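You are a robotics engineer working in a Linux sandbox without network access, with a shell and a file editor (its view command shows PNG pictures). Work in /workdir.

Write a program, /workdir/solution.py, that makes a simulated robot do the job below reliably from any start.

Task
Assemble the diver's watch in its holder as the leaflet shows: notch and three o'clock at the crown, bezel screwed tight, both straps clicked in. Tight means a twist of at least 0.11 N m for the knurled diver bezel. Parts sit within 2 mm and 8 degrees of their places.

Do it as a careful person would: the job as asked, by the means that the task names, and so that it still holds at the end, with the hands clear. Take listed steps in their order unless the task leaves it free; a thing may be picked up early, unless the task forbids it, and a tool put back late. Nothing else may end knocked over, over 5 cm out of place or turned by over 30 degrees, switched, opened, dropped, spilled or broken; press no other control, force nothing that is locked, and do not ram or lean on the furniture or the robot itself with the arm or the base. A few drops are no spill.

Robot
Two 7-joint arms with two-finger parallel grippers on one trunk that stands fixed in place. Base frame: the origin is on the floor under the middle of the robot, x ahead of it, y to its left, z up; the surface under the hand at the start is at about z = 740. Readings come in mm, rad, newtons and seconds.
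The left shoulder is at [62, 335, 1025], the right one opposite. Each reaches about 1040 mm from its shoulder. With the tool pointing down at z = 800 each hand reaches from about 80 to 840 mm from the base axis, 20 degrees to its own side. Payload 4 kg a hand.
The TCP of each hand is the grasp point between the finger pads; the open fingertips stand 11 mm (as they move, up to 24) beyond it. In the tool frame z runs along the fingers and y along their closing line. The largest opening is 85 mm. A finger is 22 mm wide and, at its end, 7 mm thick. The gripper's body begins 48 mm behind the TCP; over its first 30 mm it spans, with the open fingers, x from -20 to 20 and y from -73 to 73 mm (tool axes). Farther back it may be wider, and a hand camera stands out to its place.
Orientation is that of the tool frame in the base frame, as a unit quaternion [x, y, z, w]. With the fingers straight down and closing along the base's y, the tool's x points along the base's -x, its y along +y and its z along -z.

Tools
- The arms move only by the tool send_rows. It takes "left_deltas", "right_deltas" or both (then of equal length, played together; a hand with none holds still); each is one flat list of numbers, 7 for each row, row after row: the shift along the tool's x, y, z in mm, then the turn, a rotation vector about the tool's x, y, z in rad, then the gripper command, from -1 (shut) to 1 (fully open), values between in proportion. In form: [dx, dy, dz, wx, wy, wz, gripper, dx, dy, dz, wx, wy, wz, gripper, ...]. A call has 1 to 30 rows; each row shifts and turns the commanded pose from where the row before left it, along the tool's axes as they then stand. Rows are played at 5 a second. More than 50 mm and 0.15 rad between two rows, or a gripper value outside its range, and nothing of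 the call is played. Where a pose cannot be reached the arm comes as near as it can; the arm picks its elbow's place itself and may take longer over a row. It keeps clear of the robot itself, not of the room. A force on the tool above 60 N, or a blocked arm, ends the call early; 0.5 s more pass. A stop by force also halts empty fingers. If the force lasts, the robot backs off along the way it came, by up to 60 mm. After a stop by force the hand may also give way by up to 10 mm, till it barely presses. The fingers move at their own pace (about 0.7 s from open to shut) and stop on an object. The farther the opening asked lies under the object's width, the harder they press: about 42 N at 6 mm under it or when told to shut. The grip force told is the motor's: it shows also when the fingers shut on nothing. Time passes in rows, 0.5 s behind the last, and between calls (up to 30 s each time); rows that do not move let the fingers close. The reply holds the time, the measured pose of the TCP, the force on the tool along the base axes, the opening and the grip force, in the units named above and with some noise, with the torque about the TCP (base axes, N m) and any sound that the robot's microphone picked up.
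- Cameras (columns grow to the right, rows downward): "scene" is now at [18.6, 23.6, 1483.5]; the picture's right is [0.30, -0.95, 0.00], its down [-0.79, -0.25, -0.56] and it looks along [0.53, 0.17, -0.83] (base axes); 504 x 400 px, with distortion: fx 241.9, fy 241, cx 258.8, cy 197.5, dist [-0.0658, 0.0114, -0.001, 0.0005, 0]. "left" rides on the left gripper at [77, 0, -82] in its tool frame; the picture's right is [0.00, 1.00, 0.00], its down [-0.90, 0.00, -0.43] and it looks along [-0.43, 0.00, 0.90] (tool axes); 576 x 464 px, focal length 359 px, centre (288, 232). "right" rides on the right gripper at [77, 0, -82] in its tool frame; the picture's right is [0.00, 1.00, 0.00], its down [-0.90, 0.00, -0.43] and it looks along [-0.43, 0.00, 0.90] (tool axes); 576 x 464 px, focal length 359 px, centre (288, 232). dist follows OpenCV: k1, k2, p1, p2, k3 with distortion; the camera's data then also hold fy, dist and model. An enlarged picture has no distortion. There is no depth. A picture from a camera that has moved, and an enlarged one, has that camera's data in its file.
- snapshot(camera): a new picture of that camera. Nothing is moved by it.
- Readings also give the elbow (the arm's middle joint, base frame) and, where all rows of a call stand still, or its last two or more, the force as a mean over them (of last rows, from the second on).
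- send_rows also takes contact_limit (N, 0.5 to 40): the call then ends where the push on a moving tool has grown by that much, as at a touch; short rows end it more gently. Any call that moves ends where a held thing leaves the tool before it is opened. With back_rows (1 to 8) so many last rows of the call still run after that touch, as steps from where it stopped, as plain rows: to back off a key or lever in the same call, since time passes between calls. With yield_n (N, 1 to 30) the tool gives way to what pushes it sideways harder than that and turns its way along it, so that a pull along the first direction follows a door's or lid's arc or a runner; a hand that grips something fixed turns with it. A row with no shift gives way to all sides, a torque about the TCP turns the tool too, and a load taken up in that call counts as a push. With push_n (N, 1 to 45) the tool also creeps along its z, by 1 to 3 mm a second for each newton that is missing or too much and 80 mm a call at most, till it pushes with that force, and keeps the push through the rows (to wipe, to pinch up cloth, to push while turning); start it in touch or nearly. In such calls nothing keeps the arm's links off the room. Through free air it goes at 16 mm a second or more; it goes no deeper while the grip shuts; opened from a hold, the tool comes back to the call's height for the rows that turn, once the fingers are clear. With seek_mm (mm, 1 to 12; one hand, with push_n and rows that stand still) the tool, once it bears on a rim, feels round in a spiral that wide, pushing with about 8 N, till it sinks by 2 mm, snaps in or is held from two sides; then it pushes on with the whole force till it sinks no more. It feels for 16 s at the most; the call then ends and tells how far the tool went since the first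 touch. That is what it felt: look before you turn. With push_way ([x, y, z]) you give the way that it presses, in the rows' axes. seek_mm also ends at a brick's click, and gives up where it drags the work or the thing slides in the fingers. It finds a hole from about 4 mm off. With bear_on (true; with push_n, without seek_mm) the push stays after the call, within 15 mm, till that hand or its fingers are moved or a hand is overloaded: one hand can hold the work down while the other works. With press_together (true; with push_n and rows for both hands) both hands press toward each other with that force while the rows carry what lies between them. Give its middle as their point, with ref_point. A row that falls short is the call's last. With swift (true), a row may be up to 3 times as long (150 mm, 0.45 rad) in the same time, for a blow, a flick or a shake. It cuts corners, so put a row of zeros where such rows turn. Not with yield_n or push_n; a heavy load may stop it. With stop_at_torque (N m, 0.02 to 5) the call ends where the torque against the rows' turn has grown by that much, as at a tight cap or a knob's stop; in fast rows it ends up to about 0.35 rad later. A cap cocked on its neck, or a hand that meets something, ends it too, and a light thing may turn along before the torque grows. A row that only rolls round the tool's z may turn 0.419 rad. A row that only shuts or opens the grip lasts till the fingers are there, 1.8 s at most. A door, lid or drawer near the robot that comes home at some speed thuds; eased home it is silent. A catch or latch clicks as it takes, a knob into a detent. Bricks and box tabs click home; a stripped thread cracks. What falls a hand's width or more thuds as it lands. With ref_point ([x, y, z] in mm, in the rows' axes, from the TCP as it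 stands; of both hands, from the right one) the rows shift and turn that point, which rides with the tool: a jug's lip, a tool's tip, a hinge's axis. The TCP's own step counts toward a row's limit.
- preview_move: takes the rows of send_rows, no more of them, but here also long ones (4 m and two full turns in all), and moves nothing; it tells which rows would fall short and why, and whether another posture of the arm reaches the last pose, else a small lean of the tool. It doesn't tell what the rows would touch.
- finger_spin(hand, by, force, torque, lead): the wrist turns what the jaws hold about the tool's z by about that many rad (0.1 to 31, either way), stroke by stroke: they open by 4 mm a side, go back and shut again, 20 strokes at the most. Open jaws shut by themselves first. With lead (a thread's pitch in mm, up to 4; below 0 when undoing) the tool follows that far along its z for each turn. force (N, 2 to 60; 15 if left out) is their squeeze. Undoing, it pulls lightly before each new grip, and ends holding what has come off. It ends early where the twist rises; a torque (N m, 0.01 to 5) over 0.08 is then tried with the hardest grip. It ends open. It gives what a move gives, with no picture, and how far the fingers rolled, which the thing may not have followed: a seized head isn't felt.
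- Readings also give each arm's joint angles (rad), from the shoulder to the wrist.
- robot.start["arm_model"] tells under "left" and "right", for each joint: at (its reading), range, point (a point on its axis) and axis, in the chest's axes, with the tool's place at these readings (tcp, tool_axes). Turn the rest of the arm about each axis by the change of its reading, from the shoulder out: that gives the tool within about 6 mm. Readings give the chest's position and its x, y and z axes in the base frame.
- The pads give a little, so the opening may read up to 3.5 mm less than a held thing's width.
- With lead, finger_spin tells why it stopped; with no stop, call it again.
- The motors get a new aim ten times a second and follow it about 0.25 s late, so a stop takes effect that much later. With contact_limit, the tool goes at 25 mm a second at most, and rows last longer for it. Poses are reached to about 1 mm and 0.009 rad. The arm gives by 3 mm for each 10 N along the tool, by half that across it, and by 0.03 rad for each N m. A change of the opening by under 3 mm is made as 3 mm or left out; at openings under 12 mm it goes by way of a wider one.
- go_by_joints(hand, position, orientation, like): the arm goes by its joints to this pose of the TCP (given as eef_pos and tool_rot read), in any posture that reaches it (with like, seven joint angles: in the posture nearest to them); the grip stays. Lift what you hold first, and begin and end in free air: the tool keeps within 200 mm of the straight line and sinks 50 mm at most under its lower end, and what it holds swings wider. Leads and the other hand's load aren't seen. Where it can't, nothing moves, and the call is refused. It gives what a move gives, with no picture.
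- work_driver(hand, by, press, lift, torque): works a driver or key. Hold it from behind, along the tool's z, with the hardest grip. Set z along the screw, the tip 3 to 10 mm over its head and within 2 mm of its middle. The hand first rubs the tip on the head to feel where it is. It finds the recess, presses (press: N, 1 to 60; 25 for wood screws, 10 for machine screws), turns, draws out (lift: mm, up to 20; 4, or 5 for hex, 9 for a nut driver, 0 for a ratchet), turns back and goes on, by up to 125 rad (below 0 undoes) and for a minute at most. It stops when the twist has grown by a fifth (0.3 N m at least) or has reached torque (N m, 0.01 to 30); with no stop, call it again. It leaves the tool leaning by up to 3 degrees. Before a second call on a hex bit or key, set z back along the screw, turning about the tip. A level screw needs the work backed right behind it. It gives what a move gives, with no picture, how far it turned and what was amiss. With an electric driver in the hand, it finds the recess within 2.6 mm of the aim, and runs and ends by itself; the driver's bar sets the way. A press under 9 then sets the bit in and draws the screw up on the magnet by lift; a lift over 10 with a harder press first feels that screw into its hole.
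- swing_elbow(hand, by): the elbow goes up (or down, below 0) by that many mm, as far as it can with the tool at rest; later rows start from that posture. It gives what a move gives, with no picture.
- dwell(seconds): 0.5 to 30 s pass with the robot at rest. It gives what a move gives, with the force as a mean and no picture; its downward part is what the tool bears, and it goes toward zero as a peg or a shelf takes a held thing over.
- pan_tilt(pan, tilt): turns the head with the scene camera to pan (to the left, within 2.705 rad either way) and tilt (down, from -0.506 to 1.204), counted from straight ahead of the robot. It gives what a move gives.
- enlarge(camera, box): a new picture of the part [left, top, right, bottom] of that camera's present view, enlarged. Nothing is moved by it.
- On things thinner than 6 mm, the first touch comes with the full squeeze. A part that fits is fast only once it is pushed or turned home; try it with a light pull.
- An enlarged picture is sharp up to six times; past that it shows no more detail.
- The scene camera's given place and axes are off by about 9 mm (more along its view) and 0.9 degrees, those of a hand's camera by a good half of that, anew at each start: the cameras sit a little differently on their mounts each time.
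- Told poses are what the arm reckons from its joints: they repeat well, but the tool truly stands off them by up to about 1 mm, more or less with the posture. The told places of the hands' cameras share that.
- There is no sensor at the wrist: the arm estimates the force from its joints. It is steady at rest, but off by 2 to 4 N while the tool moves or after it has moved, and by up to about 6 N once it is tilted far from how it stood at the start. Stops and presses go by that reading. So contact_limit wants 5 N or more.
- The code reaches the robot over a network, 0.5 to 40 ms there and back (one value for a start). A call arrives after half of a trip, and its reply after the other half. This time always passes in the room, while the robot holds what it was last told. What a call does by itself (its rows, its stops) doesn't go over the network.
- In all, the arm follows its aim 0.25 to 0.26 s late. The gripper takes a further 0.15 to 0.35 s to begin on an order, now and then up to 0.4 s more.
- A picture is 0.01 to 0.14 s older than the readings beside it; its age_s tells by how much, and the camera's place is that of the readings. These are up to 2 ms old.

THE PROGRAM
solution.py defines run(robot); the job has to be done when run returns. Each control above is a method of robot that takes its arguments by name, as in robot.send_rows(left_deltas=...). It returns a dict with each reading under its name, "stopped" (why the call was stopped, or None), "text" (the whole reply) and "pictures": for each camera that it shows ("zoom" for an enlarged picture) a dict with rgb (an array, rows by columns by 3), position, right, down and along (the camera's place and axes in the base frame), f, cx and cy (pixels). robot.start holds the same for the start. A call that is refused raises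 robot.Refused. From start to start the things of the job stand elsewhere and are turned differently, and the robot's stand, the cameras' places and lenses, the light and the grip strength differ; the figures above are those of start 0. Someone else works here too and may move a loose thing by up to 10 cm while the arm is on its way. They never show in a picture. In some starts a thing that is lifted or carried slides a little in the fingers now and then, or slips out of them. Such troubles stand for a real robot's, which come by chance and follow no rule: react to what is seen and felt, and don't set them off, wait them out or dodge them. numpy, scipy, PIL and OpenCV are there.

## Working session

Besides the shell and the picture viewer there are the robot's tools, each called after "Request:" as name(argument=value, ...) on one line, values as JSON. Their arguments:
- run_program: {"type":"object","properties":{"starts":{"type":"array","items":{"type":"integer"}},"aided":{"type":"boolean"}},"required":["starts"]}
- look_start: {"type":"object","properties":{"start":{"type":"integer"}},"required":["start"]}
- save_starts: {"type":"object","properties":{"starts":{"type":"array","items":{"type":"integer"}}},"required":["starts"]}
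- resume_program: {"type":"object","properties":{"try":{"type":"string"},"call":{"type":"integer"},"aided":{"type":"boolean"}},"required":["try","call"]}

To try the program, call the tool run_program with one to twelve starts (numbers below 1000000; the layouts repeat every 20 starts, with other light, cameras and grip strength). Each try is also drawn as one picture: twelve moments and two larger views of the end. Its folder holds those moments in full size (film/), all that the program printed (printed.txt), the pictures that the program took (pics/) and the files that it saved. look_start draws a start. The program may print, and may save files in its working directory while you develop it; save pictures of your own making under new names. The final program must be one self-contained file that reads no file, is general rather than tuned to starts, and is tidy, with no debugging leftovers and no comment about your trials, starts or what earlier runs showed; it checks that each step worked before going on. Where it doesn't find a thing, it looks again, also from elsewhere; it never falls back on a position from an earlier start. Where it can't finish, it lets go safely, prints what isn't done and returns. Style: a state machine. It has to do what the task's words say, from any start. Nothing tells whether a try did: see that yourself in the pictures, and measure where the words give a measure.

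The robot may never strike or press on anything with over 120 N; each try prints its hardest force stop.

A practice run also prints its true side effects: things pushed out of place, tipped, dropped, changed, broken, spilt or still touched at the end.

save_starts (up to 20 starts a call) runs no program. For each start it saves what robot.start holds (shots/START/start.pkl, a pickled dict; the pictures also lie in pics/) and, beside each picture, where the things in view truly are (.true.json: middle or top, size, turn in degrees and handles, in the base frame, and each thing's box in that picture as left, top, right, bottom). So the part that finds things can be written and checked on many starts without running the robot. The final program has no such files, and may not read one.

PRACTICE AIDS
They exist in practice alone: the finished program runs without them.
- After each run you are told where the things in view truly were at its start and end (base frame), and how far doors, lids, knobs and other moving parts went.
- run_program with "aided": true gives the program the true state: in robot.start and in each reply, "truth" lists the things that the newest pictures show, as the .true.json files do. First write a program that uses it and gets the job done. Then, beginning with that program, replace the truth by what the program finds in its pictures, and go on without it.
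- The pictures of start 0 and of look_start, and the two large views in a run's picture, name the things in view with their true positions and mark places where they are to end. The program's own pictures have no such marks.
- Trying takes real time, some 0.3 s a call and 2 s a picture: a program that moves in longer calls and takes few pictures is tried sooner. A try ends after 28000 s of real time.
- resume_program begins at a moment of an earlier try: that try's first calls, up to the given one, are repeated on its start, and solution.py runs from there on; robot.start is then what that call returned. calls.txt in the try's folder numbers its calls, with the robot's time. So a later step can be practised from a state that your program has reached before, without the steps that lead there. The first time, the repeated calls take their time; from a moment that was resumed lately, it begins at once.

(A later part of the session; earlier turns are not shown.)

```bash
cd /workdir; sed -n 1,469p src/e_job.py
```

```text
# ---------------------------------------------------------------- the job

class State(Enum):
    """For each part: FIND, PICK, one way of putting it, CHECK, then perhaps one way of fastening it."""
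    FIND_HOLDER = auto()
    CALIBRATE = auto()
    SURVEY = auto()
    FIND = auto()
    STIR = auto()
    PICK = auto()
    SHOVE = auto()
    DRAG = auto()
    SET_ASIDE = auto()
    TURN_OVER = auto()
    SET_DOWN = auto()
    SLIDE_IN = auto()
    LAY_ON = auto()
    CHECK = auto()
    FEEL = auto()
    CENTRE = auto()
    TIGHTEN = auto()
    SQUARE = auto()
    CLICK = auto()
    NEXT = auto()
    REVIEW = auto()
    NUDGE = auto()
    RECOVER = auto()
    GIVE_UP = auto()
    LEAVE = auto()
    END = auto()


@dataclass(eq=False)
class Waist:
    """A way for the fingers to close on a part, in its own frame."""
    at: tuple                    # the point between them, at the height up to which they touch it
    side: float                  # where the camera stands, square to their closing line
    width: float
    cost: float = 0.0
    ahead: float = 0.0           # how far from that point, towards the camera, their middle stands
    pitch: float = 0.0           # pitched, their corners pinch what is too flat for their ends
    spread: float = 0.0          # how far apart the points lie at which one of them touches
    proper: bool = True          # so held, the part can be taken to its seat or turned over
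    upturned: bool = False       # the fingers come from the part's underside


@dataclass(eq=False)
class Step:
    thing: Thing
    seat: tuple                  # where it belongs, in the frame of the case
    waists: list                 # the usual one first
    depth: float                 # how far below a waist the fingertips should go
    put: State
    fasten: State = State.NEXT
    proud: float = 0.0           # how far above its seat it rests until it is fastened
    inside: bool = False         # it lies inside the case, where the fingers cannot follow it
    squeeze: float = 2.8         # by how much the fingers are told to close beyond its width

    @property
    def width(self):
        return self.waists[0].width


@dataclass
class Grip:
    tool: Pose
    width: float
    part: Pose                   # how the part stands once the fingers have closed
    laid: Pose                   # how it is laid down if the grip does not do for taking it to its seat, else None
    waist: Waist = None          # without one, the fingers shut on its faces
    grounded: bool = False       # the fingertips go down until they touch


def diameters(width, z, first=0, sides=range(-45, 135, 15), cost=0):
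    return [Waist((0, 0, z), first + side, width, cost + abs(side) / 8 + 3 * abs(ahead), ahead)
            for side in sorted(sides, key=abs) for ahead in (0, 7, -7)]


def pinches(width, z):
    return [Waist((0, 0, z), side, width, 40, pitch=45) for side in range(0, 180, 15)]


def walls(inner, outer, z):
    """With one finger inside a ring."""
    chord = math.sqrt(inner ** 2 - 11 ** 2)
    return [Waist(turn(z=side) @ [0, sign * (outer + chord) / 2, z], side, outer - chord, 20, spread=22, proper=False)
            for side in range(0, 360, 12) for sign in (-1, 1)]


def crossways(width, taper, ys):
    return [Waist((0, y, 3.4), 90, width - taper * abs(y - ys[0]), abs(y - ys[0]) / 10) for y in ys]


def ends(*places):
    """With the fingers partly beyond a strap's end, at each (y, width)."""
    return [Waist((0, y, 3.4), 90, width, 20, proper=False) for y, width in places]


def from_below(waists, z=0.0):
    return [replace(waist, at=(*waist.at[:2], z), upturned=True) for waist in waists]


def either_way(waists):
    return waists + from_below(waists)


STEPS = [
    Step(CASE, (0, 0, 0), diameters(46.3, 6.7, 90, [0]) + diameters(42.2, 11.3, cost=8) + walls(19.45, 21.1, 11.3)
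         + from_below(diameters(46.3, 0, 90, range(-30, 31, 15)), 1.7), 3.7, State.SET_DOWN),
    Step(RING, (0, 0, 2), either_way(diameters(37.7, 5.25) + walls(15.1, 19, 5.25)), 3.4, State.SET_DOWN, inside=True),
    Step(MOVEMENT, (0, 0, 2.2), diameters(38, 5.5) + from_below(diameters(29, 0)), 3.4, State.SET_DOWN, inside=True),
    Step(CROWN, (19.4, 0, 0.2), [Waist((7.15, 0, 4.9), side, 8.3, side / 9, sign * ahead, proper=ahead == 9)
                                 for side, sign in ((0, 1), (180, -1)) for ahead in (9, 0, -7)]
         + [Waist((0.25, 0, 4.9), side, 21.3, 10, ahead, proper=False) for side in (-90, 90) for ahead in (0, 7, -7)],
         3.3, State.SLIDE_IN, State.NUDGE),
    Step(DIAL_RING, (0, 0, 7.8), diameters(37.7, 2) + pinches(37.7, 2) + walls(17.1, 18.95, 2),
         3.8, State.SET_DOWN, inside=True),
    Step(CRYSTAL, (0, 0, 9.9), diameters(38.3, 2.65) + pinches(38.3, 2.65), 3.5, State.SET_DOWN, inside=True),
    Step(BEZEL, (0, 0, 6.9), either_way(diameters(46.5, 5.7) + walls(17.85, 23.3, 6.5)),
         4.2, State.LAY_ON, State.TIGHTEN, proud=1.5),
    Step(SHORT_STRAP, (0, 68.5, 2.1), crossways(23.4, 0.04, [-25.5, -14, -2, 12, -38])
         + ends((-48, 24), (24, 20.6), (40, 22), (47, 22)),
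         5.4, State.LAY_ON, State.CLICK, proud=1.2, squeeze=6.5),
    Step(LONG_STRAP, (0, -81.25, 2.1), crossways(23.4, 0.036, [38.25, 24, 10, -4, -18, -32, 51])
         + ends((60, 24), (-44, 20.4), (-52, 20)),
         5.4, State.LAY_ON, State.CLICK, proud=1.2, squeeze=5)]
CROWN_STEP = STEPS[3]
SURVEY_ORDER = [BEZEL, DIAL_RING, RING, CASE, LONG_STRAP, SHORT_STRAP, MOVEMENT, CROWN, CRYSTAL]

OUTLOOKS = [(450, 180, 1200), (380, 250, 1160), (400, 30, 1160), (560, 60, 1160), (560, 280, 1160)]
BENCH = np.array([(-220, -340), (165, 270)])          # round the holder, clear of leaflet, wall and other work
HOLDER_HEIGHT = 24.0
STAND = -5.0                          # heights count from the holder's top
LEVELS = (STAND, -15, -24, 2, 11)     # what a part may lie on: a stand, a board, the mat, a rail, the case
CLEAR = 21.0                          # what is this far above the holder's top passes over everything
BITE, LEAST_BITE = 2.7, 1.5           # how far the fingers should reach below a brim, and have to
RIM = 11.9                            # fingertips this far above it just clear the open case
BEZEL_WIDTH, BEZEL_GRIP = 46.5, 8.6
CROWN_END, CASE_PLAY = 30.3, 1.1
SHOVE = 28.0                          # how far a board may be pushed aside
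MAX_TROUBLES = 8
MEETING = np.array([480.0, -50.0, TABLE_Z + 160])     # where the hands meet


class Assembly:
    def __init__(self, robot):
        self.robot, self.arm, self.helper = robot, Arm(robot, "left"), Arm(robot, "right")
        self.steps = list(STEPS)
        self.outlook = None           # from where the first wide views were taken
        self.overview = None          # those views
        self.homes = {}               # where they show each part
        self.calibrated = False
        self.holder = None            # poses in the base frame
        self.case = None
        self.part = None
        self.places = {}              # where each part may be, the likeliest first
        self.boards = []              # (board, pose)
        self.shoved = []              # the boards that have been pushed aside
        self.grip = None
        self.grips_tried = []         # the tool's poses in grips that have failed
        self.held = None              # the part's pose in the tool frame while it is held
        self.lost_at = None           # about where the part was when it slipped out
        self.stray = None             # where the wide views show something that was not there at first
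        self.placed = False           # the part has been let go at its seat
        self.troubles = 0             # what has gone wrong with this part so far
        self.tries = Counter()        # how often each state has been entered for this part

    def run(self, state=State.FIND_HOLDER):
        while state is not State.END:
            self.tries[state] += 1
            try:
                state = getattr(self, state.name.lower())()
            except (Trouble, self.robot.Refused) as trouble:
                print(f"{state.name}, {self.step.thing.name if self.steps else 'watch'}: {trouble}")
                self.troubles += 1
                if state in (State.GIVE_UP, State.LEAVE):
                    state = State.LEAVE if state is State.GIVE_UP else State.END
                else:
                    state = State.GIVE_UP if self.troubles > MAX_TROUBLES else State.RECOVER

    @property
    def step(self):
        return self.steps[0]

    @property
    def seat(self):
        return (self.case or self.holder) * Pose(self.step.seat)

    @property
    def rest(self):
        """Where the part lies once it is let go, before it is fastened."""
        return self.seat.shifted(UP * self.step.proud)

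    @property
    def outwards(self):
        """The way from the case to a strap's seat. It is zero for the other parts, and at the end."""
        return self.case.R[:, 1] * np.sign(self.step.seat[1] if self.steps else 0)

    @property
    def watch(self):
        """The parts that are in place, with their poses."""
        return [(step.thing, self.case * Pose(step.seat)) for step in STEPS if step not in self.steps]

    @property
    def bench(self):
        return self.holder.p[:2] + BENCH

    def relief(self):
        """The heights of all that is known, bar the part itself and the stand that it lies on."""
        bodies = [(thing.solids, pose) for thing, pose in [(HOLDER, self.holder), *self.watch]]
        bodies += [([box(-x, x, -y, y, 0, step.thing.height + 3)], pose) for step in self.steps[1:]
                   for (x, y), pose in zip([step.thing.covers], self.places[step.thing])]
        for board, pose in self.boards:
            stands = [(solids, pose * Pose((*at, 0))) for at, solids in board.values()]
            bodies += [(BOARD, pose)] + [stand for stand in stands if math.dist(stand[1].p, self.part.p) > 5]
        return Relief(self.holder.p - UP * HOLDER_HEIGHT, bodies)

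    # ------------------------------------------------------------ moving and looking

    def lowest(self, tool):
        """The height of the lowest point of the fingers and of what they hold, with the tool at a pose."""
        points = finger_ends(self.arm.width)
        if self.held is not None:
            points = np.r_[points, outline(self.step.thing.solids, self.held, UP, 3)[0]]
        return tool(points)[:, 2].min()

    def travel_over(self, goal):
        """Up, then across to above a pose of the tool, clear of everything."""
        arm, clear = self.arm, self.holder.p[2] + CLEAR
        arm.rise(clear - 1 - self.lowest(arm.aim))
        margin = 0
        if self.held is None:
            arm.opening, margin = 85.0, tip_length(0) - tip_length(arm.width)
        arm.cross_to(goal.shifted(UP * max(0, clear + margin - self.lowest(goal))))

    def travel(self, tips, side):
        self.travel_over(self.arm.over(tips, side, 0))

    def reach_down(self, tips, side):
        """Bring the shut fingers to a point from above."""
        self.travel(tips, side)
        self.arm.open_to(0)
        self.arm.move(self.arm.over(tips, side, 0), step=5, contact_limit=12)

    def touch(self, above, side, lowest):
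        """The height of what the shut fingers meet between a point and the lowest height."""
        self.reach_down(above, side)
        self.arm.feel(-UP, self.arm.tips[2] - lowest + 2, 5)
        if self.arm.tips[2] < lowest:
            raise Trouble("the fingers met nothing")
        return self.arm.tips[2]

    def views_of(self, point, side, size):
        """Two views of a point. The hand steps aside towards the holder, and stays aside if it holds a part."""
        azimuth = self.arm.azimuth(point)
        side = azimuth + np.clip(wrap(side - azimuth), -WRIST_TURN + 10, WRIST_TURN - 10)
        axes = turn(z=side)
        across = math.copysign(40, (self.holder.p - point) @ axes[:, 1])
        views = []
        for aside in ((-45, across, 0), (0, 0, 0) if self.held is None else (-45, -across, 0)):
            self.travel(np.minimum(point + axes @ aside, [np.inf, self.bench[1, 1], np.inf]), side)
            views.append(self.arm.look(point, size))
        return views

    def look_again(self, outlook):
        """Take wide views and seek the part in them, wherever nothing else is known to be."""
        thing, taken = self.step.thing, [(HOLDER, self.holder), *self.watch]
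        taken += [(step.thing, pose) for step in self.steps[1:] for pose in self.places[step.thing][:1]]
        if thing.clear:                       # it looks much like an empty stand
            taken += [(other, pose * Pose((*at, 0))) for board, pose in self.boards
                      for other, (at, _) in board.items() if other is not thing]
        views, middle, changed = self.arm.look_down_from(outlook), [*outlook[:2], self.holder.p[2]], None
        if outlook == self.outlook:
            gone = [(step.thing, pose) for step in STEPS if step not in self.steps[1:] for pose in self.homes[step.thing]]
            changed, self.stray = changes(self.overview, views, middle, gone + self.watch)
        self.places.update(survey(views, [thing], middle, taken, self.bench, changed))
        if self.lost_at:
            self.places[thing].insert(1, self.lost_at)
            self.lost_at = None

    def inspect(self, guess):
        """The part's pose if it lies near a guess, or None. It is sought on a stand first, then lying anyhow."""
        thing, levels = self.step.thing, self.holder.p[2] + np.array(LEVELS)
        side = self.step.waists[0].side
        if thing.round or thing.key:
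            square = [pose.yaw for board, pose in self.boards if thing in board] or [self.holder.yaw]
            guess = guess.facing(self.arm.azimuth(guess.p) - side if self.arm.lean(guess.p) else square[0])
        span = 30 if self.troubles else 20
        views = self.views_of(guess([0, 0, thing.top]), guess.yaw + side, 2 * (thing.reach + span) - 10)
        pose, met = locate(views, thing, guess, span, levels[:1], [(0, 0)], self.watch)
        if self.troubles or met < 1.3 * thing.sure or pose.tilt > 4 or abs(pose.p[2] - levels[0]) > 2.5:
            pose, met = max((pose, met), locate(views, thing, guess, span, levels, [(0, 0)] + thing.leans, self.watch),
                            key=lambda result: result[1])
        if self.troubles and thing in UNDERSIDES:
            back, back_met = locate(views, UNDERSIDES[thing], guess, span, levels, [(0, 0)] + thing.leans, self.watch)
            if back_met > max(1.2 * met, thing.sure):
                return back * Pose(UP * thing.height, turn(x=180))
        if met < thing.sure:
            return None
        level = levels[np.abs(levels - pose.p[2]).argmin()]
        if abs(level - pose.p[2]) < 2.5 and pose.tilt < 4:
            pose = fit_level(views, thing, pose.shifted(UP * (level - pose.p[2]) / 2), self.watch)[0]
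            pose.p[2] = level
        if thing is CASE:
            pose = pose.facing(wrap(pose.yaw + 50, 180) - 50)
            self.travel(pose([50, 0, 0]), pose.yaw)
            if not hole_is_ahead(self.arm.look(pose([0, 0, 5]), 55), pose):
                pose = pose.facing(pose.yaw + 180)
        return pose

    def measure_case(self, views=None):
        """Find where the case stands in the play that the holder gives it."""
        views = views or self.views_of(self.holder([0, 0, 6]), self.holder.yaw, 75)
        others = dict(self.watch[1:])
        body = CLOSED_CASE if others.pop(BEZEL, None) else CASE
        if self.placed and self.case:
            others[self.step.thing] = self.rest
        pose, met = fit_level(views, body, self.case or self.holder, others.items())
        free, free_met = fit(views, body, pose, (1.5, 1.5, 2.5, 4, 4, 2), others.items())
        lifted = free_met > 1.25 * met and (free.p[2] - self.holder.p[2] > 2.2 or free.tilt > 3.5)
        if met < CASE.sure or lifted or np.linalg.norm(pose.p - self.holder.p) > 2.5:
            raise Trouble("the case is not seated in the holder")
        self.case = pose

    def measure_hold(self):
        """Look how the part sits in the fingers now."""
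        arm, thing = self.arm, self.step.thing
        self.need_hold()
        expected = arm.tool * self.held
        view = arm.look(expected([0, 0, thing.top / 2]), 2 * thing.reach + 22)
        fingertips = Pose(arm.tips, arm.tool.R)
        (pose, met), (slid, slid_met) = (fit([view], thing, expected, doubt, about=fingertips) for doubt in
                                         ((0.3, 0.15, 0.1, 0.3, 1.5, 1), (3, 0.2, 2, 0.5, 8, 5)))
        if slid_met > 1.2 * met:
            pose, met = slid, slid_met
        if met > thing.sure:
            self.held = arm.tool.inverse() * pose

    def need_hold(self):
        if not self.arm.holds:
            raise Trouble("it has slipped out of the fingers")

    def carry_to(self, target):
        """Bring the part above a pose, and return the tool's pose that puts it there."""
        self.travel_over(target * self.held.inverse())
        self.measure_hold()
        return target * self.held.inverse()

    def let_go(self):
        self.need_hold()
        self.arm.open_to(self.grip.width + 8)
        self.held, self.placed = None, True
        return State.CHECK

    # ------------------------------------------------------------ getting ready

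    def find_holder(self):
        self.helper.park()
        self.holder, self.arm.camera.mount = None, self.arm.told_mount
        self.outlook = OUTLOOKS[self.troubles % len(OUTLOOKS)]
        self.overview = self.arm.look_down_from(self.outlook)
        self.arm.camera.gain[:] = 105 / np.mean([view.raw for view in self.overview])
        places = survey(self.overview, [HOLDER], [*self.outlook[:2], TABLE_Z + HOLDER_HEIGHT], [])[HOLDER]
        if not places:
            raise Trouble("the holder is not in sight")
        self.holder = places[0]
        return State.CALIBRATE

    def calibrate(self):
        """Learn how the camera sits on the hand from views of the holder, and the height by touching it."""
        arm, first, sightings = self.arm, self.holder, []
        for side, aside in ((0, (0, 0, 70)), (0, (-60, 45, 45)), (90, (0, 0, 45)), (90, (-50, -45, 110)),
                            (-90, (0, 0, 110)), (-90, (-60, 45, 45)), (-90, (0, 0, 35))):
            self.travel(self.holder.p + turn(z=side) @ aside, side)
            view = arm.look(self.holder([0, 0, -10]), 125)
            attitudes = [turn(z=self.holder.yaw + swing) for swing in (-3, 0, 3)]
            guesses = []
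            for z in (-8, 0, 8) if len(sightings) < 3 else (0,):
                found = zip(search(view, HOLDER, self.holder([0, 0, HOLDER.top + z]), 25, attitudes), attitudes)
                (top, _), attitude = max(found, key=lambda result: result[0][1])
                guesses.append(Pose(top - UP * HOLDER.top, attitude))
            seen, met = max((fit([view], HOLDER, guess, (2, 2, 5, 1, 1, 2)) for guess in guesses),
                            key=lambda result: result[1])
            if met > HOLDER.sure:
                sightings.append((view, view.eye, seen))
                self.holder, miss = calibrate(arm.camera, arm.told_mount, first, sightings)
            if not sightings:
                raise Trouble("that is not the holder")
        if len(sightings) < 6 or miss > 0.5:
            raise Trouble("the views of the holder do not agree")
        self.holder = self.holder.level()
        higher = self.touch(self.holder.p + UP * 15, self.holder.yaw, self.holder.p[2] - 15) - self.holder.p[2]
        self.holder = self.holder.shifted(UP * higher)
        arm.camera.mount = arm.camera.mount.shifted(-UP * higher)
        balance(sightings[-1][0], self.holder)
        self.calibrated, self.troubles = True, 0
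        return State.SURVEY

    def survey(self):
        """Note where the first wide views show the parts, and from that where their boards lie."""
        middle = [*self.outlook[:2], self.holder.p[2]]
        self.places = survey(self.overview, SURVEY_ORDER, middle, [(HOLDER, self.holder)], self.bench)
        poses = [board_under(self.places, board, self.holder.p[2] + STAND) for board in BOARDS]
        self.boards = [(board, pose) for board, pose in zip(BOARDS, poses) if pose]
        for board, pose in self.boards:
            for thing, (at, _) in board.items():
                self.places[thing].sort(key=lambda place: math.dist(place.p, pose((*at, 0))) > 20)
        self.homes = {thing: places[:1] for thing, places in self.places.items()}
        return State.FIND

    # ------------------------------------------------------------ one part

    def find(self):
        step, self.placed = self.step, False
        for outlook in [None, *OUTLOOKS]:
            if outlook:
                self.look_again(outlook)
            while self.places[step.thing]:
                self.part = self.inspect(self.places[step.thing].pop(0))
                if self.part:
                    self.places[step.thing].insert(0, self.part)
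                    near = math.dist(self.part.p[:2], self.seat.p[:2]) < 5
                    self.placed = near and (self.tries[State.CENTRE] < 4 if step.inside else not self.tries[State.CHECK])
                    return State.CHECK if self.placed else State.PICK
            if self.stray is not None and outlook and self.tries[State.STIR] < 3:
                return State.STIR
        print(f"The {step.thing.name} is nowhere to be seen.")
        return State.GIVE_UP

    def stir(self):
        """What looks like no part may be one that stands on end: sweep over that place to make it lie down."""
        spot, self.stray = self.stray, None
        self.part = Pose(spot)
        relief, first = self.relief(), -90 + 45 * self.tries[State.STIR]
        spot = on_level(np.array(self.outlook), spot, relief.under(spot) + 5)
        if (spot[:2] > self.bench[0]).all() and (spot[:2] < self.bench[1]).all():
            lane = faces([box(-15, 15, -30, 30, 0, 0)], 1)
            heights = {side: max(relief.under(Pose(spot, turn(z=side))(lane)).max() + 2, spot[2] + 7)
                       for side in range(first - 90, first + 90, 15)}
            side = min(heights, key=lambda side: heights[side] + abs(side - first) / 50)
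            across = turn(z=side) @ [0, 20, 0]
            self.reach_down([*(spot - across)[:2], heights[side]], side)
            self.arm.shift(2 * across, step=5, contact_limit=6, may_stop=True)
        return State.FIND

    def grips(self, part, relief):
        """The ways to take the part by a waist that leave room for the fingers, each with its cost."""
        arm, step, azimuth = self.arm, self.step, self.arm.azimuth(part.p)
        for waist in step.waists:
            along, across, _ = (part.R @ turn(z=waist.side)).T
            swing = bearing_of(across) - 90 - azimuth
            swing = wrap(swing - 90, 180) + 90 if waist.pitch else wrap(swing)
            slope = abs(across[2]) + abs(along[2]) * waist.spread / waist.width
            if (waist.upturned != part.upturned or not (20 if waist.pitch else -WRIST_TURN) < swing < WRIST_TURN
                    or slope > np.interp(waist.width, (10, 23, 37), (1, 0.55, 0.2))):
                continue
            tips = part(waist.at) + turn(z=azimuth + swing) @ [waist.ahead, 0, -step.depth - slope * waist.width / 2]
            width = waist.width * math.hypot(*across[:2])
            tool = arm.over(tips, azimuth + swing, width, waist.pitch)
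            higher, cramped = (relief.lift(tool(finger_ends(width, room))) for room in (9, 17))
            wrist = tips - WRIST_TO_TIPS * tool.R[:, 2]
            if step.depth - higher < LEAST_BITE or waist.pitch and (arm.lean(wrist) or wrist[0] > self.bench[1, 0]):
                continue
            proper = waist.proper and slope < 0.08 and part.tilt < (20 if step.thing is CROWN else 6)
            laid = None if proper else part.level() if step.thing is CROWN and waist.proper else part
            awkward = abs(swing - 75) / 3 if waist.pitch else max(0, abs(swing) - 120) / 2 + 110 * (step.depth - higher < BITE)
            cost = waist.cost + awkward + 100 * slope + 4 * higher + 3 * min(cramped - higher, 5) + 60 * (not proper)
            yield cost, Grip(tool.shifted(UP * higher), width, part, laid, waist, higher > 0)
```

```bash
cd /workdir; sed -n 545,914p src/e_job.py
```

```text
        return State.DRAG

    def slides(self, flat, relief):
        """The free ways to slide the part, each with its cost: how far, and where the fingertips start.

        They start behind it, or in its hole. On top of it they would draw a board along, so that is for the mat alone.
        """
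        thing, shares = self.step.thing, np.linspace(0, 1, 12)[:, None, None]
        body = flat(np.r_[faces(thing.solids, 2), [(0, y * thing.covers[1], 0) for y in (-1, 1)]])
        hollow = all(getattr(solid, "inner", 0) for solid in thing.solids)
        for bearing in range(0, 360, 15):
            along = turn(z=bearing)[:, 0]
            starts = [(0, flat.p - along * (((flat.p - body) @ along).max() + 11))]
            if hollow or flat.p[2] < relief.ground + 3:
                starts.append((0, flat.p) if hollow else (150, flat.p + UP * thing.height))
            for (cost, start), way in itertools.product(starts, along * np.arange(20, 120, 12)[:, None]):
                tips = self.arm.over(start + UP, closing_along(bearing), 0)(finger_ends(0, 2))
                steps = relief.under(body + shares * way) - flat.p[2]
                if np.diff((steps > 2).sum(1)).max() < 2 and relief.lift(tips + shares * way) < 0.5:
                    yield cost + np.linalg.norm(way) + 50 * np.abs(steps).mean(), way, start

    def drag(self):
        """Slide a part that is hemmed in to where the fingers have room."""
        arm, thing, relief = self.arm, self.step.thing, self.relief()
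        heights = outline(thing.solids, self.part, UP, 3)[0][:, 2]
        flat = Pose([*self.part.p[:2], max(heights.min(), relief.ground)], turn(z=self.part.yaw))
        for _, way, start in sorted(self.slides(flat, relief), key=lambda slide: slide[0]):
            goal = flat.shifted(way - 7 * unit(way))
            goal.p[2] = relief.under(goal.p)
            if self.tries[State.DRAG] < 6 and any(cost < 100 for cost, _ in self.grips(goal, relief)):
                met = self.touch([*start[:2], heights.max() + 5], closing_along(bearing_of(way)), flat.p[2] - 4)
                if met < relief.under(start) + 1.5:
                    arm.land(arm.over([*start[:2], met + 0.8], closing_along(bearing_of(way)), 0), within=1)
                elif start[2] == flat.p[2]:
                    raise Trouble("the fingers do not get down beside it")
                arm.shift(way, step=4, may_stop=True, contact_limit=20)
                self.places[thing], self.grips_tried = [goal, self.part], []
                return State.FIND
        raise Trouble("there is no room for the fingers")

    def free_spot(self, hand, tool, part):
        """The shift that takes a part, held by a tool, to the nearest place where it lies flat and can be taken again."""
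        step, relief, flat = self.step, self.relief(), part.level()
        (half_x, half_y), (x, y, _) = np.add(step.thing.covers, 5), step.waists[0].at
        needed = np.r_[flat(faces([box(-half_x, half_x, -half_y, half_y, 0, 0), Tube(0, step.width / 2 + 20, 0, 0, (x, y))], 2)),
                       tool(finger_ends(hand.width, 12))] - part.p
        x, y = grid(self.holder.p[0] - 110, self.holder.p[0] + 130, self.holder.p[1] - 260, self.holder.p[1] + 220, 6)
        heights = relief.under(np.c_[x, y][:, None] + needed[:, :2])
        spots = np.c_[x, y, heights.max(1)]
        costs = np.linalg.norm(spots - part.p, axis=1) + [20 * (abs(self.arm.lean(spot)) + abs(hand.lean(spot))) for spot in spots]
        lowest = outline(step.thing.solids, part, UP, 3)[0][:, 2].min()
        costs += 1000 * np.ptp(heights, axis=1) + 300 * (spots[:, 2] == relief.ground)
        return spots[costs.argmin()] - [*part.p[:2], lowest]

    def lay_down(self, hand, tool, part):
        """Take a part, held as by that tool, to a free place, lower it until it bears, and let go."""
        shift = self.free_spot(hand, tool, part)
        goal = tool.shifted(shift + UP * 7)
        hand.rise(self.holder.p[2] + CLEAR + 5 - hand.tips[2])
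        hand.cross_to(goal.shifted(UP * 45))
        hand.move(goal, step=5, contact_limit=8)
        hand.feel(-UP, 25, 2.5)
        hand.relax()
        hand.open_to(hand.width + 9)
        self.places[self.step.thing].insert(0, part.level().shifted(shift))

    def set_aside(self):
        """Lay a part that leant or was hemmed in on a free place, to take it properly from there."""
        self.arm.rise(self.holder.p[2] + CLEAR - self.lowest(self.arm.aim))
        self.lay_down(self.arm, self.grip.laid * self.held.inverse(), self.grip.laid)
        self.held = None
        if self.tries[State.SET_ASIDE] > 3:
            raise Trouble("it does not come to lie flat")
        return State.FIND

    def second_grip(self):
        """Where the other hand can take the held part from the far side: a tool pose in the part's frame, and the width."""
        step, fingertips, options = self.step, self.held.local([0, 0, tip_length(self.arm.width)]), []
        for waist, half_turn in itertools.product(step.waists, (0, 180)):
            if waist.upturned != self.grip.waist.upturned and waist.proper and not (waist.ahead or waist.pitch):
                axes = turn(z=waist.side + half_turn) @ (np.eye(3) if waist.upturned else DOWN)
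                tool = Pose(waist.at, axes) * Pose((0, 0, step.depth - tip_length(waist.width)))
                theirs, ours = (self.held * tool)(finger_ends(waist.width, 12)), finger_ends(self.arm.width, 12)
                gap = cdist(theirs, ours).min()
                options.append((min(gap, 15) + (self.arm.aim * self.held * tool).R[0, 0], tool, waist.width))
        return max(options, key=lambda option: option[0])[1:]

    def hand_over(self):
        """Hold the part out to the other hand, which takes it from the far side. Returns its pose in that hand."""
        arm, helper = self.arm, self.helper
        arm.cross_to(Pose(MEETING, turn(z=-90) @ turn(y=-90) @ DOWN @ turn(z=-45)))
        self.need_hold()
        taking, width = self.second_grip()
        goal, helper.opening = arm.tool * self.held * taking, width + 12
        helper.cross_to(goal * Pose((0, 0, -90)))
        helper.move(goal * Pose((0, 0, -10)), step=10)
        helper.feel(goal.R[:, 2], 11, 3)
        helper.open_to(width - self.step.squeeze - 2)
        if not helper.holds:
            helper.open_to(width + 12)
            raise Trouble("the other hand did not get hold of it")
        arm.open_to(arm.width + 12)
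        self.held = None
        return taking.inverse()

    def turn_over(self):
        """Pass the part to the other hand, which then has it right way up, and have that lay it down."""
        arm, helper = self.arm, self.helper
        self.travel_over(arm.waiting_by(MEETING))
        try:
            helper.cross_to(helper.waiting_by(MEETING))
            held = self.hand_over()
        finally:
            arm.stand_up(MEETING)
            helper.stand_up(MEETING)
        try:
            self.lay_down(helper, helper.aim, helper.aim * held)
        finally:
            helper.open_to(helper.width + 9)
            helper.park()
        return State.FIND

    def set_down(self):
        """Lower the part as far as the fingers can go with it, and let it drop the rest."""
        arm, step = self.arm, self.step
        goal = self.carry_to(self.seat.shifted(UP * 0.3))
        if step.inside:
            tips = goal([(*at, tip_length(arm.width)) for at in corners(11, arm.width / 2)])
            goal = goal.shifted(UP * max(0, self.holder.p[2] + RIM - tips[:, 2].min()))
        arm.move(goal.shifted(UP * 8), step=6, rest=0)
        arm.land(goal)
        return self.let_go()

    def slide_in(self):
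        """Line the crown's stem up with the hole, and push it in until the knob meets the case."""
        arm, outwards, run_up = self.arm, self.case.R[:, 0], 17.5
        goal = self.carry_to(self.seat.shifted(outwards * run_up))
        arm.move(goal.shifted(3 * outwards), step=5, contact_limit=12)
        arm.land(goal, back=outwards)
        arm.feel(-outwards, run_up + 4, 3.5)
        if self.seat.local((arm.tool * self.held).p)[0] > 1.5:
            arm.move(goal.shifted(3 * outwards), step=4)
            raise Trouble("the stem does not go into its hole")
        arm.shift(outwards * ((arm.tool.p - arm.aim.p) @ outwards - 0.5), step=4)
        return self.let_go()

    def lay_on(self):
        """Lower the part until it bears on the case. A strap comes in at a slant, past the bezel's edge."""
        arm = self.arm
        back = unit(UP + 0.3 * self.outwards)
        above, width = self.rest.shifted(5 * back), arm.width
        goal = self.carry_to(above)
        arm.move(goal.shifted(5 * back), step=6, rest=0)
        arm.land(goal, back=back, askew=0.35)
        if arm.width > width + 2:             # squashed rubber has sprung back
            self.measure_hold()
            arm.land(above * self.held.inverse(), back=back, askew=0.35)
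        arm.feel(-back, 9, 3)
        at = self.grip.waist.at
        if self.rest.local(arm.tool(self.held(at)))[2] - at[2] > 1.2:
            raise Trouble("it catches on the case")
        arm.relax()
        return self.let_go()

    def check(self):
        """Look whether the part has come to rest at its seat."""
        step = self.step
        views = self.views_of((self.seat.p + self.holder.p) / 2 + UP * 6, self.holder.yaw, 70 + math.hypot(*step.seat[:2]))
        self.places[step.thing].insert(0, self.seat)
        try:
            self.measure_case(views)
        finally:
            self.placed = False
        if step.thing is CASE or step.thing.clear:
            return State.FEEL if step.thing.clear else State.NEXT
        self.part, met = find_near(views, step.thing, self.rest, (1, 0, 0) if step.thing is CROWN else UP, self.watch)
        off = self.rest.inverse() * self.part
        if met < step.thing.sure:
            raise Trouble("it is not at its seat")
        if step.thing is CROWN:
            self.placed = math.hypot(*off.p[1:]) < 3
        else:
            self.placed = np.linalg.norm(off.p) < (1.8 if step.inside else 2.5) and off.tilt < 3.5 and abs(off.yaw) < 6
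        if not self.placed:
            if not step.inside or self.tries[State.CENTRE] > 3:
                raise Trouble("it lies askew")
            self.placed = True
            return State.CENTRE
        if step.fasten is State.CLICK and not self.is_square and self.tries[State.SQUARE] < 5:
            return State.SQUARE
        if step.fasten is State.CLICK and abs(off.yaw) > 0.6 + 0.12 * self.tries[State.CENTRE]:
            return State.CENTRE
        return step.fasten

    def feel(self):
        """The clear crystal cannot be told from the rings under it, so feel whether it is there, and how high."""
        top = self.seat([0, 0, self.step.thing.top])
        if self.touch(top + UP * 8.5, self.holder.yaw, top[2] - 1.5) < top[2] + 0.7:
            return State.NEXT
        if self.tries[State.CENTRE] > 5:
            raise Trouble("it lies askew")
        self.part, self.placed = self.seat.shifted(turn(z=90 * self.tries[State.CENTRE])[:, 0]), True
        return State.CENTRE

    def centre(self):
        """Close the fingers round the part's seat: that lines up a strap, and makes a part drop in from the rim."""
        arm, step, off = self.arm, self.step, self.part.p - self.case.p
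        if step.inside:
            side = closing_along(bearing_of(off))
            tips, width, room = self.case([0, 0, RIM]), step.width, 40
        else:
            tips, side, width, room = self.seat.p + 15 * self.outwards - UP, self.case.yaw + 90, 20.5, 11
        self.travel(tips, side)
        arm.open_to(width + room)
        arm.move(arm.over(tips + UP * 5, side, width), step=5, contact_limit=12)
        arm.land(arm.over(tips, side, width))
        arm.open_to(width)
        arm.open_to(width + 8)
        return State.CHECK

    def tighten(self):
        """Screw the bezel down in strokes that keep clear of the crown, until it takes a firm twist."""
        arm, step, tips = self.arm, self.step, self.case([0, 0, BEZEL_GRIP])
        start, end = (arm.over(tips, self.holder.yaw + swing, step.width) for swing in (48, -48))
        self.travel(tips, start.yaw)
        snug, idle = False, []
        for _ in range(24):
            arm.open_to(step.width + 8)
            idle.append(arm.twist)
            arm.land(start, within=0.5)
            idle.append(arm.twist)
            if not snug:
                arm.open_to(step.width - step.squeeze - 0.7)
                snug = arm.move(end, turn_step=5.7, may_stop=True, stop_at_torque=0.2)
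                continue
            arm.open_to(step.width - 10)
            twists = [0] * 8                  # a single reading is too noisy to go by
            for angle in range(3, 96, 3):
                arm.move(Pose(start.p, turn(z=-angle) @ start.R), rest=2)
                twists.append(arm.twist - np.mean(idle))
                if np.mean(twists[-3:]) > 0.28 or np.mean(twists[-8:]) > 0.22:
                    arm.move(Pose(start.p, turn(z=4.5 - angle) @ start.R))
                    arm.open_to(step.width + 8)
                    return State.NEXT
            snug = False
        raise Trouble("the bezel does not get tight")

    @property
    def is_square(self):
        """The case stands straight, and against the pins opposite the next strap, so that a click cannot turn it."""
        return (abs(wrap(self.case.yaw - self.holder.yaw)) < 0.7
                and math.dist(self.case.p, self.holder.p - CASE_PLAY * self.outwards) < 0.7)

    def square(self):
        """Take the watch by its bezel and set it straight in the play that the holder gives it."""
        arm = self.arm
        self.measure_case()
        for _ in range(3):
            if self.is_square:
                break
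            tips = self.holder([0, 0, BEZEL_GRIP]) - (CASE_PLAY + 1.5) * self.outwards
            arm.open_to(BEZEL_WIDTH + 8)
            arm.land(arm.over(self.case([0, 0, BEZEL_GRIP]), self.case.yaw, BEZEL_WIDTH))
            arm.open_to(BEZEL_WIDTH - 3)
            arm.move(arm.over(tips, self.holder.yaw, BEZEL_WIDTH))
            arm.open_to(BEZEL_WIDTH + 8)
            self.measure_case()
        return State.NUDGE if not self.steps else State.CHECK if self.placed else State.FIND

    def click(self):
        """Press the strap's end down between the lugs, leaning on the bezel so that the case cannot tip."""
        arm, side, outwards, across = self.arm, self.case.yaw + 90, self.outwards, self.case.R[:, 0]
        above, slant = self.case.p + outwards * 36 + UP * 10, 0.35 + 0.1 * min(self.tries[State.CLICK], 3)
        self.reach_down(above + UP * 3, side)
        arm.land(arm.over(above, side, 0))
        arm.move(rest=2)
        first, idle, push = arm.tips, arm.force, np.zeros(3)
        for _ in range(18):
            if "snap" in arm.heard or push[2] > 46:
                break
            inwards = np.clip((max(5, slant * (push[2] + 4)) - push @ outwards) / 1.5, -2, 3)
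            aside = np.clip((0.25 * push + 2.5 * (first - arm.tips)) @ across, -1, 1)     # a drag would turn the case
            arm.shift(-UP * SMALL_STEP - outwards * inwards + across * aside, rest=2)
            push = arm.force - idle
        arm.move(Pose(arm.tool.p + outwards, arm.aim.R), step=4)
        if "snap" not in arm.heard:
            self.placed = False
            raise Trouble("it does not click in")
        return State.NEXT

    def next(self):
        self.steps.pop(0)
        self.placed, self.troubles, self.tries, self.grips_tried, self.stray = False, 0, Counter(), [], None
        return State.SQUARE if BEZEL in dict(self.watch) else State.FIND

    # ------------------------------------------------------------ the whole watch

    def nudge(self):
        """Push the crown home with the edge of the shut fingers, and draw back slowly so that it does not sag."""
        arm, outwards = self.arm, self.case.R[:, 0]
        home = self.case([CROWN_END + 11, 0, 2])
        self.reach_down(home + 14 * outwards, self.case.yaw)
        goal = arm.over(home, self.case.yaw, 0)
        arm.move(goal.shifted(3 * outwards), step=2.5)
        arm.feel(-outwards, 14, 5)
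        out = self.holder.local(arm.tips)[0] - 11 - CROWN_END + CASE_PLAY
        arm.move(goal.shifted(3 * outwards), step=0.4, rest=2)
        if out < -3:
            self.steps, self.placed = self.steps or [CROWN_STEP], False
            raise Trouble("the crown is not in the case")
        if out > 1.5:
            raise Trouble("the crown does not go home")
        self.measure_case()
        return State.NEXT if self.steps else State.REVIEW

    def review(self):
        """Nothing holds the crown in, so look whether it has stayed."""
        views = self.views_of(self.holder([10, 0, 6]), self.holder.yaw, 80)
        self.measure_case(views)
        others = dict(self.watch)
        seat = others.pop(CROWN)
        crown, met = find_near(views, CROWN, seat, (1, 0, 0), others.items())
        if met < CROWN.sure or np.linalg.norm(crown.p - seat.p) > 1.5:
            raise Trouble("the crown is not at its seat")
        print("The watch is assembled.")
        return State.LEAVE

    # ------------------------------------------------------------ trouble and ending

    def recover(self):
        """Get the hand free, and choose where to take up the work again."""
        arm = self.arm
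        behind = arm.set_out - arm.tool.p
        arm.relax()
        if not self.calibrated:
            return State.FIND_HOLDER
        if not self.steps:
            return State.NUDGE
        if self.held is not None and arm.holds:
            if self.case and not self.grip.laid:
                self.measure_case()
            return State.SET_ASIDE if self.grip.laid else self.step.put
        if self.held is not None:
            late = unit(behind) * min(35, np.linalg.norm(behind))       # a loss is noticed a moment later
            self.lost_at, self.held = (arm.tool * self.held).level().shifted(late), None
            self.lost_at.p[2] = self.holder.p[2] + STAND
            self.places[self.step.thing] = []
            self.placed = self.step.thing.clear                         # if it lies on the case, only touch tells
        arm.open_to(max(arm.opening, self.step.width + 8))
        arm.unwind()
        return State.CHECK if self.placed else State.FIND

    def give_up(self):
        """Put back what the hand holds."""
        arm = self.arm
        print("Not done:", ", ".join(step.thing.name for step in self.steps) or "the last look at the crown")
        arm.relax()
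        if self.held is not None and arm.holds:
            arm.move(self.carry_to(self.part), step=4, may_stop=True, contact_limit=8)
        return State.LEAVE

    def leave(self):
        arm = self.arm
        arm.open_to(max(arm.opening, arm.width + 8))
        arm.rise(TABLE_Z + 170 - arm.tips[2])
        return State.END


def run(robot):
    Assembly(robot).run()
```

```bash
cd /workdir; cat src/b_things.py
```

```text
# ---------------------------------------------------------------- the things

@dataclass(eq=False)
class Thing:
    name: str
    solids: list
    top: float                                   # height of the face seen from above
    covers: tuple                                # half its extent along x and y
    plain: float                                 # score above which a match is taken seriously
    tints: list                                  # (colour, where it is, where it is not)
    key: list = field(default_factory=list)      # edges that tell how a round body is turned
    blank: list = field(default_factory=list)    # edges that are missing at its key
    leans: list = field(default_factory=list)    # how it may be rolled and pitched where it has fallen
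    sure: float = 0.25                           # share of its edges that a true fit meets at the least
    round: bool = False
    clear: bool = False

    @property
    def reach(self):
        return max(self.covers)

    @property
    def height(self):
        return max(solid.high for solid in self.solids)

    def doubt(self, across, up, tilt, yaw):
        """Doubts for a fit. A turn that leaves the thing looking the same is not fitted."""
        lying = all(getattr(solid, "lying", False) for solid in self.solids)
        return across, across, up, 0.01 if lying else tilt, tilt, 0.01 if self.round and not self.key else yaw


def flat_ring(inner, outer, z):
    return [Tube(inner, outer, z, z)]


def tipped(tilt, ways):
    return [(tilt * math.cos(way), tilt * math.sin(way)) for way in np.arange(ways) * 2 * np.pi / ways]


ROUND_LEANS = tipped(12, 6) + tipped(24, 12) + tipped(36, 12) + tipped(48, 16) + tipped(58, 18)
STRAP_LEANS = [*itertools.product([0], (-88, -68, -48, -28, 28, 48, 68, 88)), *itertools.product((-8, 8), (-20, 0, 20))]

RAILS = [box(-5.9, 5.9, 36, 97, -24, 1.6), box(-5.9, 5.9, -122, -36, -24, 1.6)]
PINS = corners(19.4, 18.95)
SCREWS = corners(29.5, 29.5)
HOLDER = Thing(
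    "holder",
    [box(-22.25, 22.25, -22.25, 22.25, -18.2, -0.2), box(-35.75, 35.75, -35.75, 35.75, -24, -17.8), *RAILS,
     *[Tube(0, radius, low, high, at) for at in PINS for radius, low, high in ((3, 0, 4.8), (1.5, 6.2, 6.2))],
     *[Tube(0, radius, z, z, at) for at in SCREWS for radius, z in ((3.65, -16.5), (2.65, -15.7))]],
    top=2, covers=(38, 60), plain=0.14, sure=0.25,
    tints=[("pale", [RAILS[0]], [box(13, 19, 42, 97, 2, 2), box(-19, -13, 42, 97, 2, 2), box(-15, 15, 103, 122, 2, 2)]),
           ("pale", [RAILS[1]], [box(13, 19, -122, -42, 2, 2), box(-19, -13, -122, -42, 2, 2)])])

CASE = Thing(
    "case",
    [Tube(19.45, 20.6, 1.8, 10.55), Tube(20.15, 21.2, 6.7, 11.3), Tube(19.8, 23.4, 1.7, 6.7), Tube(0, 21, 0, 1.8),
     *[box(x - 1.27, x + 1.27, y - 6.1, y + 6.1, 1.3, 6.4) for x, y in corners(13.84, 23.1)],
     box(-12.7, 12.7, 21.5, 28.8, 1, 1.85), box(-12.7, 12.7, -28.8, -21.5, 1, 1.85)],
    top=8, covers=(26, 32), plain=0.28, leans=ROUND_LEANS,
    tints=[("pale", flat_ring(0, 22, 8), [box(27, 32, -20, 20, 8, 8), box(-32, -27, -20, 20, 8, 8)])],
    key=[line((x + side, y - 4), (x + side, y + 4), 6.4) for x, y in corners(13.84, 25) for side in (-1.27, 1.27)])

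RING = Thing(
    "casing ring", [Tube(15.1, 19, 0, 5.25)],
    top=5.25, covers=(21, 21), plain=0.35, leans=ROUND_LEANS, round=True,
    tints=[("pale", flat_ring(15.6, 18.5, 5.25), flat_ring(0, 10, 5.25) + flat_ring(22, 25, 5.25))],
    key=[line((14.8, y), (18.7, y), 5.25) for y in (-3.35, 3.35)],
    blank=[line((x, -2.5), (x, 2.5), 5.25) for x in (15, 18.9)])

MOVEMENT = Thing(
    "movement", [Tube(0, 19, 4.7, 5.5), Tube(0, 14.5, 0, 4.7)],
    top=5.5, covers=(21, 21), plain=0.22, leans=ROUND_LEANS, round=True,
    tints=[("blue", flat_ring(0, 18.5, 5.5), flat_ring(20.5, 23, 5.5))],
    key=[Prism([(0, 13.7), (1.75, 16.85), (-1.75, 16.85)], 5.5, 5.5),
         *[stripe(30 * hour, 14.55, 16.85, 0.62, 5.5) for hour in range(1, 12)]],
    blank=[stripe(0, 15.2, 16.6, 0.62, 5.5)])

CROWN = Thing(
    "crown", [Tube(0, radius, x0, x1, (0, 4.4), lying=True)
              for radius, x0, x1 in ((4.25, 4.6, 9.7), (3.35, 9.2, 10.9), (0.65, -10.4, 5))],
    top=5, covers=(12, 6), plain=0.1, leans=[(0, -13), (0, 15), (0, 30)], sure=0.22,
    tints=[("pale", [box(5, 10.3, -3.5, 3.5, 6, 6)],
            [box(13, 16, -7, 7, 5, 5), box(3, 13, 6.5, 9, 5, 5), box(3, 13, -9, -6.5, 5, 5)]),
           ("pale", [box(-10, 4, -0.3, 0.3, 5, 5)],
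            [box(-10, 2.5, 2, 4, 5, 5), box(-10, 2.5, -4, -2, 5, 5), box(-17, -13, -2, 2, 5, 5)])])

DIAL_RING = Thing(
    "dial ring", [Tube(17.1, 18.95, 0, 2)],
    top=2, covers=(21, 21), plain=0.25, leans=ROUND_LEANS, round=True,
    tints=[("orange", flat_ring(17.3, 18.8, 2), flat_ring(12, 15, 2) + flat_ring(21, 24, 2))])

CRYSTAL = Thing(
    "crystal", [Tube(0, 19.1, 0.25, 2.65), Tube(0, 18.45, 3.3, 3.3)],
    top=3.3, covers=(21, 21), plain=0.45, leans=ROUND_LEANS, round=True, clear=True, tints=[])

BEZEL = Thing(
    "bezel", [Tube(17.85, 22.75, 6.2, 7.3), Tube(21.5, 23.45, 0, 5.7), Tube(21, 22.6, 5.2, 6.7)],
    top=7.3, covers=(25, 25), plain=0.3, leans=ROUND_LEANS, round=True,
    tints=[("blue", flat_ring(18.3, 22.3, 7.3), flat_ring(0, 16, 7.3) + flat_ring(25, 28, 7.3))])

CLOSED_CASE = replace(CASE, solids=CASE.solids + [Tube(t.inner, t.outer, t.low + 6.9, t.high + 6.9) for t in BEZEL.solids])

SHORT_STRAP = Thing(
    "short strap", [band(-44, 12.05, 29.5, 10, 0, 3.4), box(-11, 11, 9.9, 16.9, 0, 4.3)],
    top=3.4, covers=(14, 47), plain=0.3, leans=STRAP_LEANS,
    tints=[("blue", [band(-43, 11, 29, 9.3, 3.4, 3.4)],
            [box(14, 18, -44, 30, 3.4, 3.4), box(-18, -14, -44, 30, 3.4, 3.4),
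             box(-12, 12, -60, -46, 3.4, 3.4), box(-12, 12, 32, 46, 3.4, 3.4)])])

LONG_STRAP = Thing(
    "long strap", [Prism([(-4, -56.75), (4, -56.75), (10, -44.75), (12, 56.75), (-12, 56.75), (-10, -44.75)], 0, 3.4)],
    top=3.4, covers=(14, 59), plain=0.33, leans=STRAP_LEANS,
    tints=[("blue", [band(-44, 9.3, 56, 11, 3.4, 3.4), band(-56, 3.5, -44, 9.3, 3.4, 3.4)],
            [box(14, 18, -57, 57, 3.4, 3.4), box(-18, -14, -57, 57, 3.4, 3.4),
             box(-12, 12, -66, -59, 3.4, 3.4), box(-12, 12, 59, 66, 3.4, 3.4)])])


def underside(thing, tints, key=()):
    """How a thing looks when it lies upside down."""
    solids = [copy(solid) for solid in thing.solids]
    for solid in solids:
        solid.low, solid.high = thing.height - solid.high, thing.height - solid.low
    return replace(thing, solids=solids, top=thing.height, tints=tints, key=list(key), blank=[])


UNDERSIDES = {
    CASE: underside(CASE, CASE.tints, [Prism(mark.corners, 10, 10) for mark in CASE.key]),
    RING: underside(RING, RING.tints),
    MOVEMENT: underside(MOVEMENT, [("blue", flat_ring(16.5, 18.5, 0.8), flat_ring(0, 12, 5.5) + flat_ring(22, 24, 0.8))]),
    BEZEL: underside(BEZEL, [("blue", flat_ring(18, 19.3, 1.1), flat_ring(0, 15, 1.1) + flat_ring(25, 28, 7.3))])}

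# The two boards that the parts come on: where on its board each part lies, and the stand under it.
BOARD_HALF = (75, 135)
BOARD = [box(-BOARD_HALF[0], BOARD_HALF[0], -BOARD_HALF[1], BOARD_HALF[1], -19, -10)]
BOARDS = [
    {CASE: ((36, 88), [Tube(0, 17, -10, 0)]),
     RING: ((-38, 50), [Tube(0, 18, -10, 0), Tube(0, 14.5, 0, 2)]),
     MOVEMENT: ((36, -5), [Tube(0, 11, -10, 0)]),
     DIAL_RING: ((-38, -60), [stripe(bearing, -18.2, 18.2, 5, 1) for bearing in (-45, 45)]),
     CRYSTAL: ((36, -95), [Tube(0, 14, -10, 0)])},
    {CROWN: ((-42, 95), [box(-6, -2, -4, 4, -10, 6), box(4, 10, -3, 3, -10, 0)]),
     BEZEL: ((36, 95), [Tube(0, 22, -10, 0), Tube(0, 17, 0, 2)]),
     SHORT_STRAP: ((-36, -42.5), [box(-7, 7, y - 3, y + 3, -10, 0) for y in (-37, 0)]),
     LONG_STRAP: ((36, -45), [box(-7, 7, y - 3, y + 3, -10, 0) for y in (-38, 38)])}]


def tip_length(width):
    """How far the fingertips stand beyond the TCP at an opening."""
    return 57.15 * math.sqrt(1 - (width / 114.3 - 0.096) ** 2) - 33.1


def finger_ends(width, room=0.0):
    """Points in the lower part of both fingers, in the tool frame, and on their way to opening by more room."""
    points = []
    for back in (0, 6, 12, 20, 27, 35, 45, 55):
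        half, thick = (12, 8) if back < 30 else (15, back - 15)
        x, y = grid(-half, half, width / 2, (width + room) / 2 + thick, 1.5 + back / 20)
        points += [np.c_[x, side * y, np.full_like(x, tip_length(width) - back)] for side in (-1, 1)]
    return np.vstack(points)


def fingers(width):
    """Both fingers in the tool frame, a little oversize: they hide what is behind them."""
    inner, tip = width / 2 - 0.3, tip_length(width) + 1.2
    return [solid for side in (-1, 1) for solid in (
        box(-11.6, 11.6, *sorted((side * inner, side * (inner + 8.5))), -80, tip),
        box(-15, 15, *sorted((side * (inner + 5), side * (inner + 35))), -80, tip - 30))]
```

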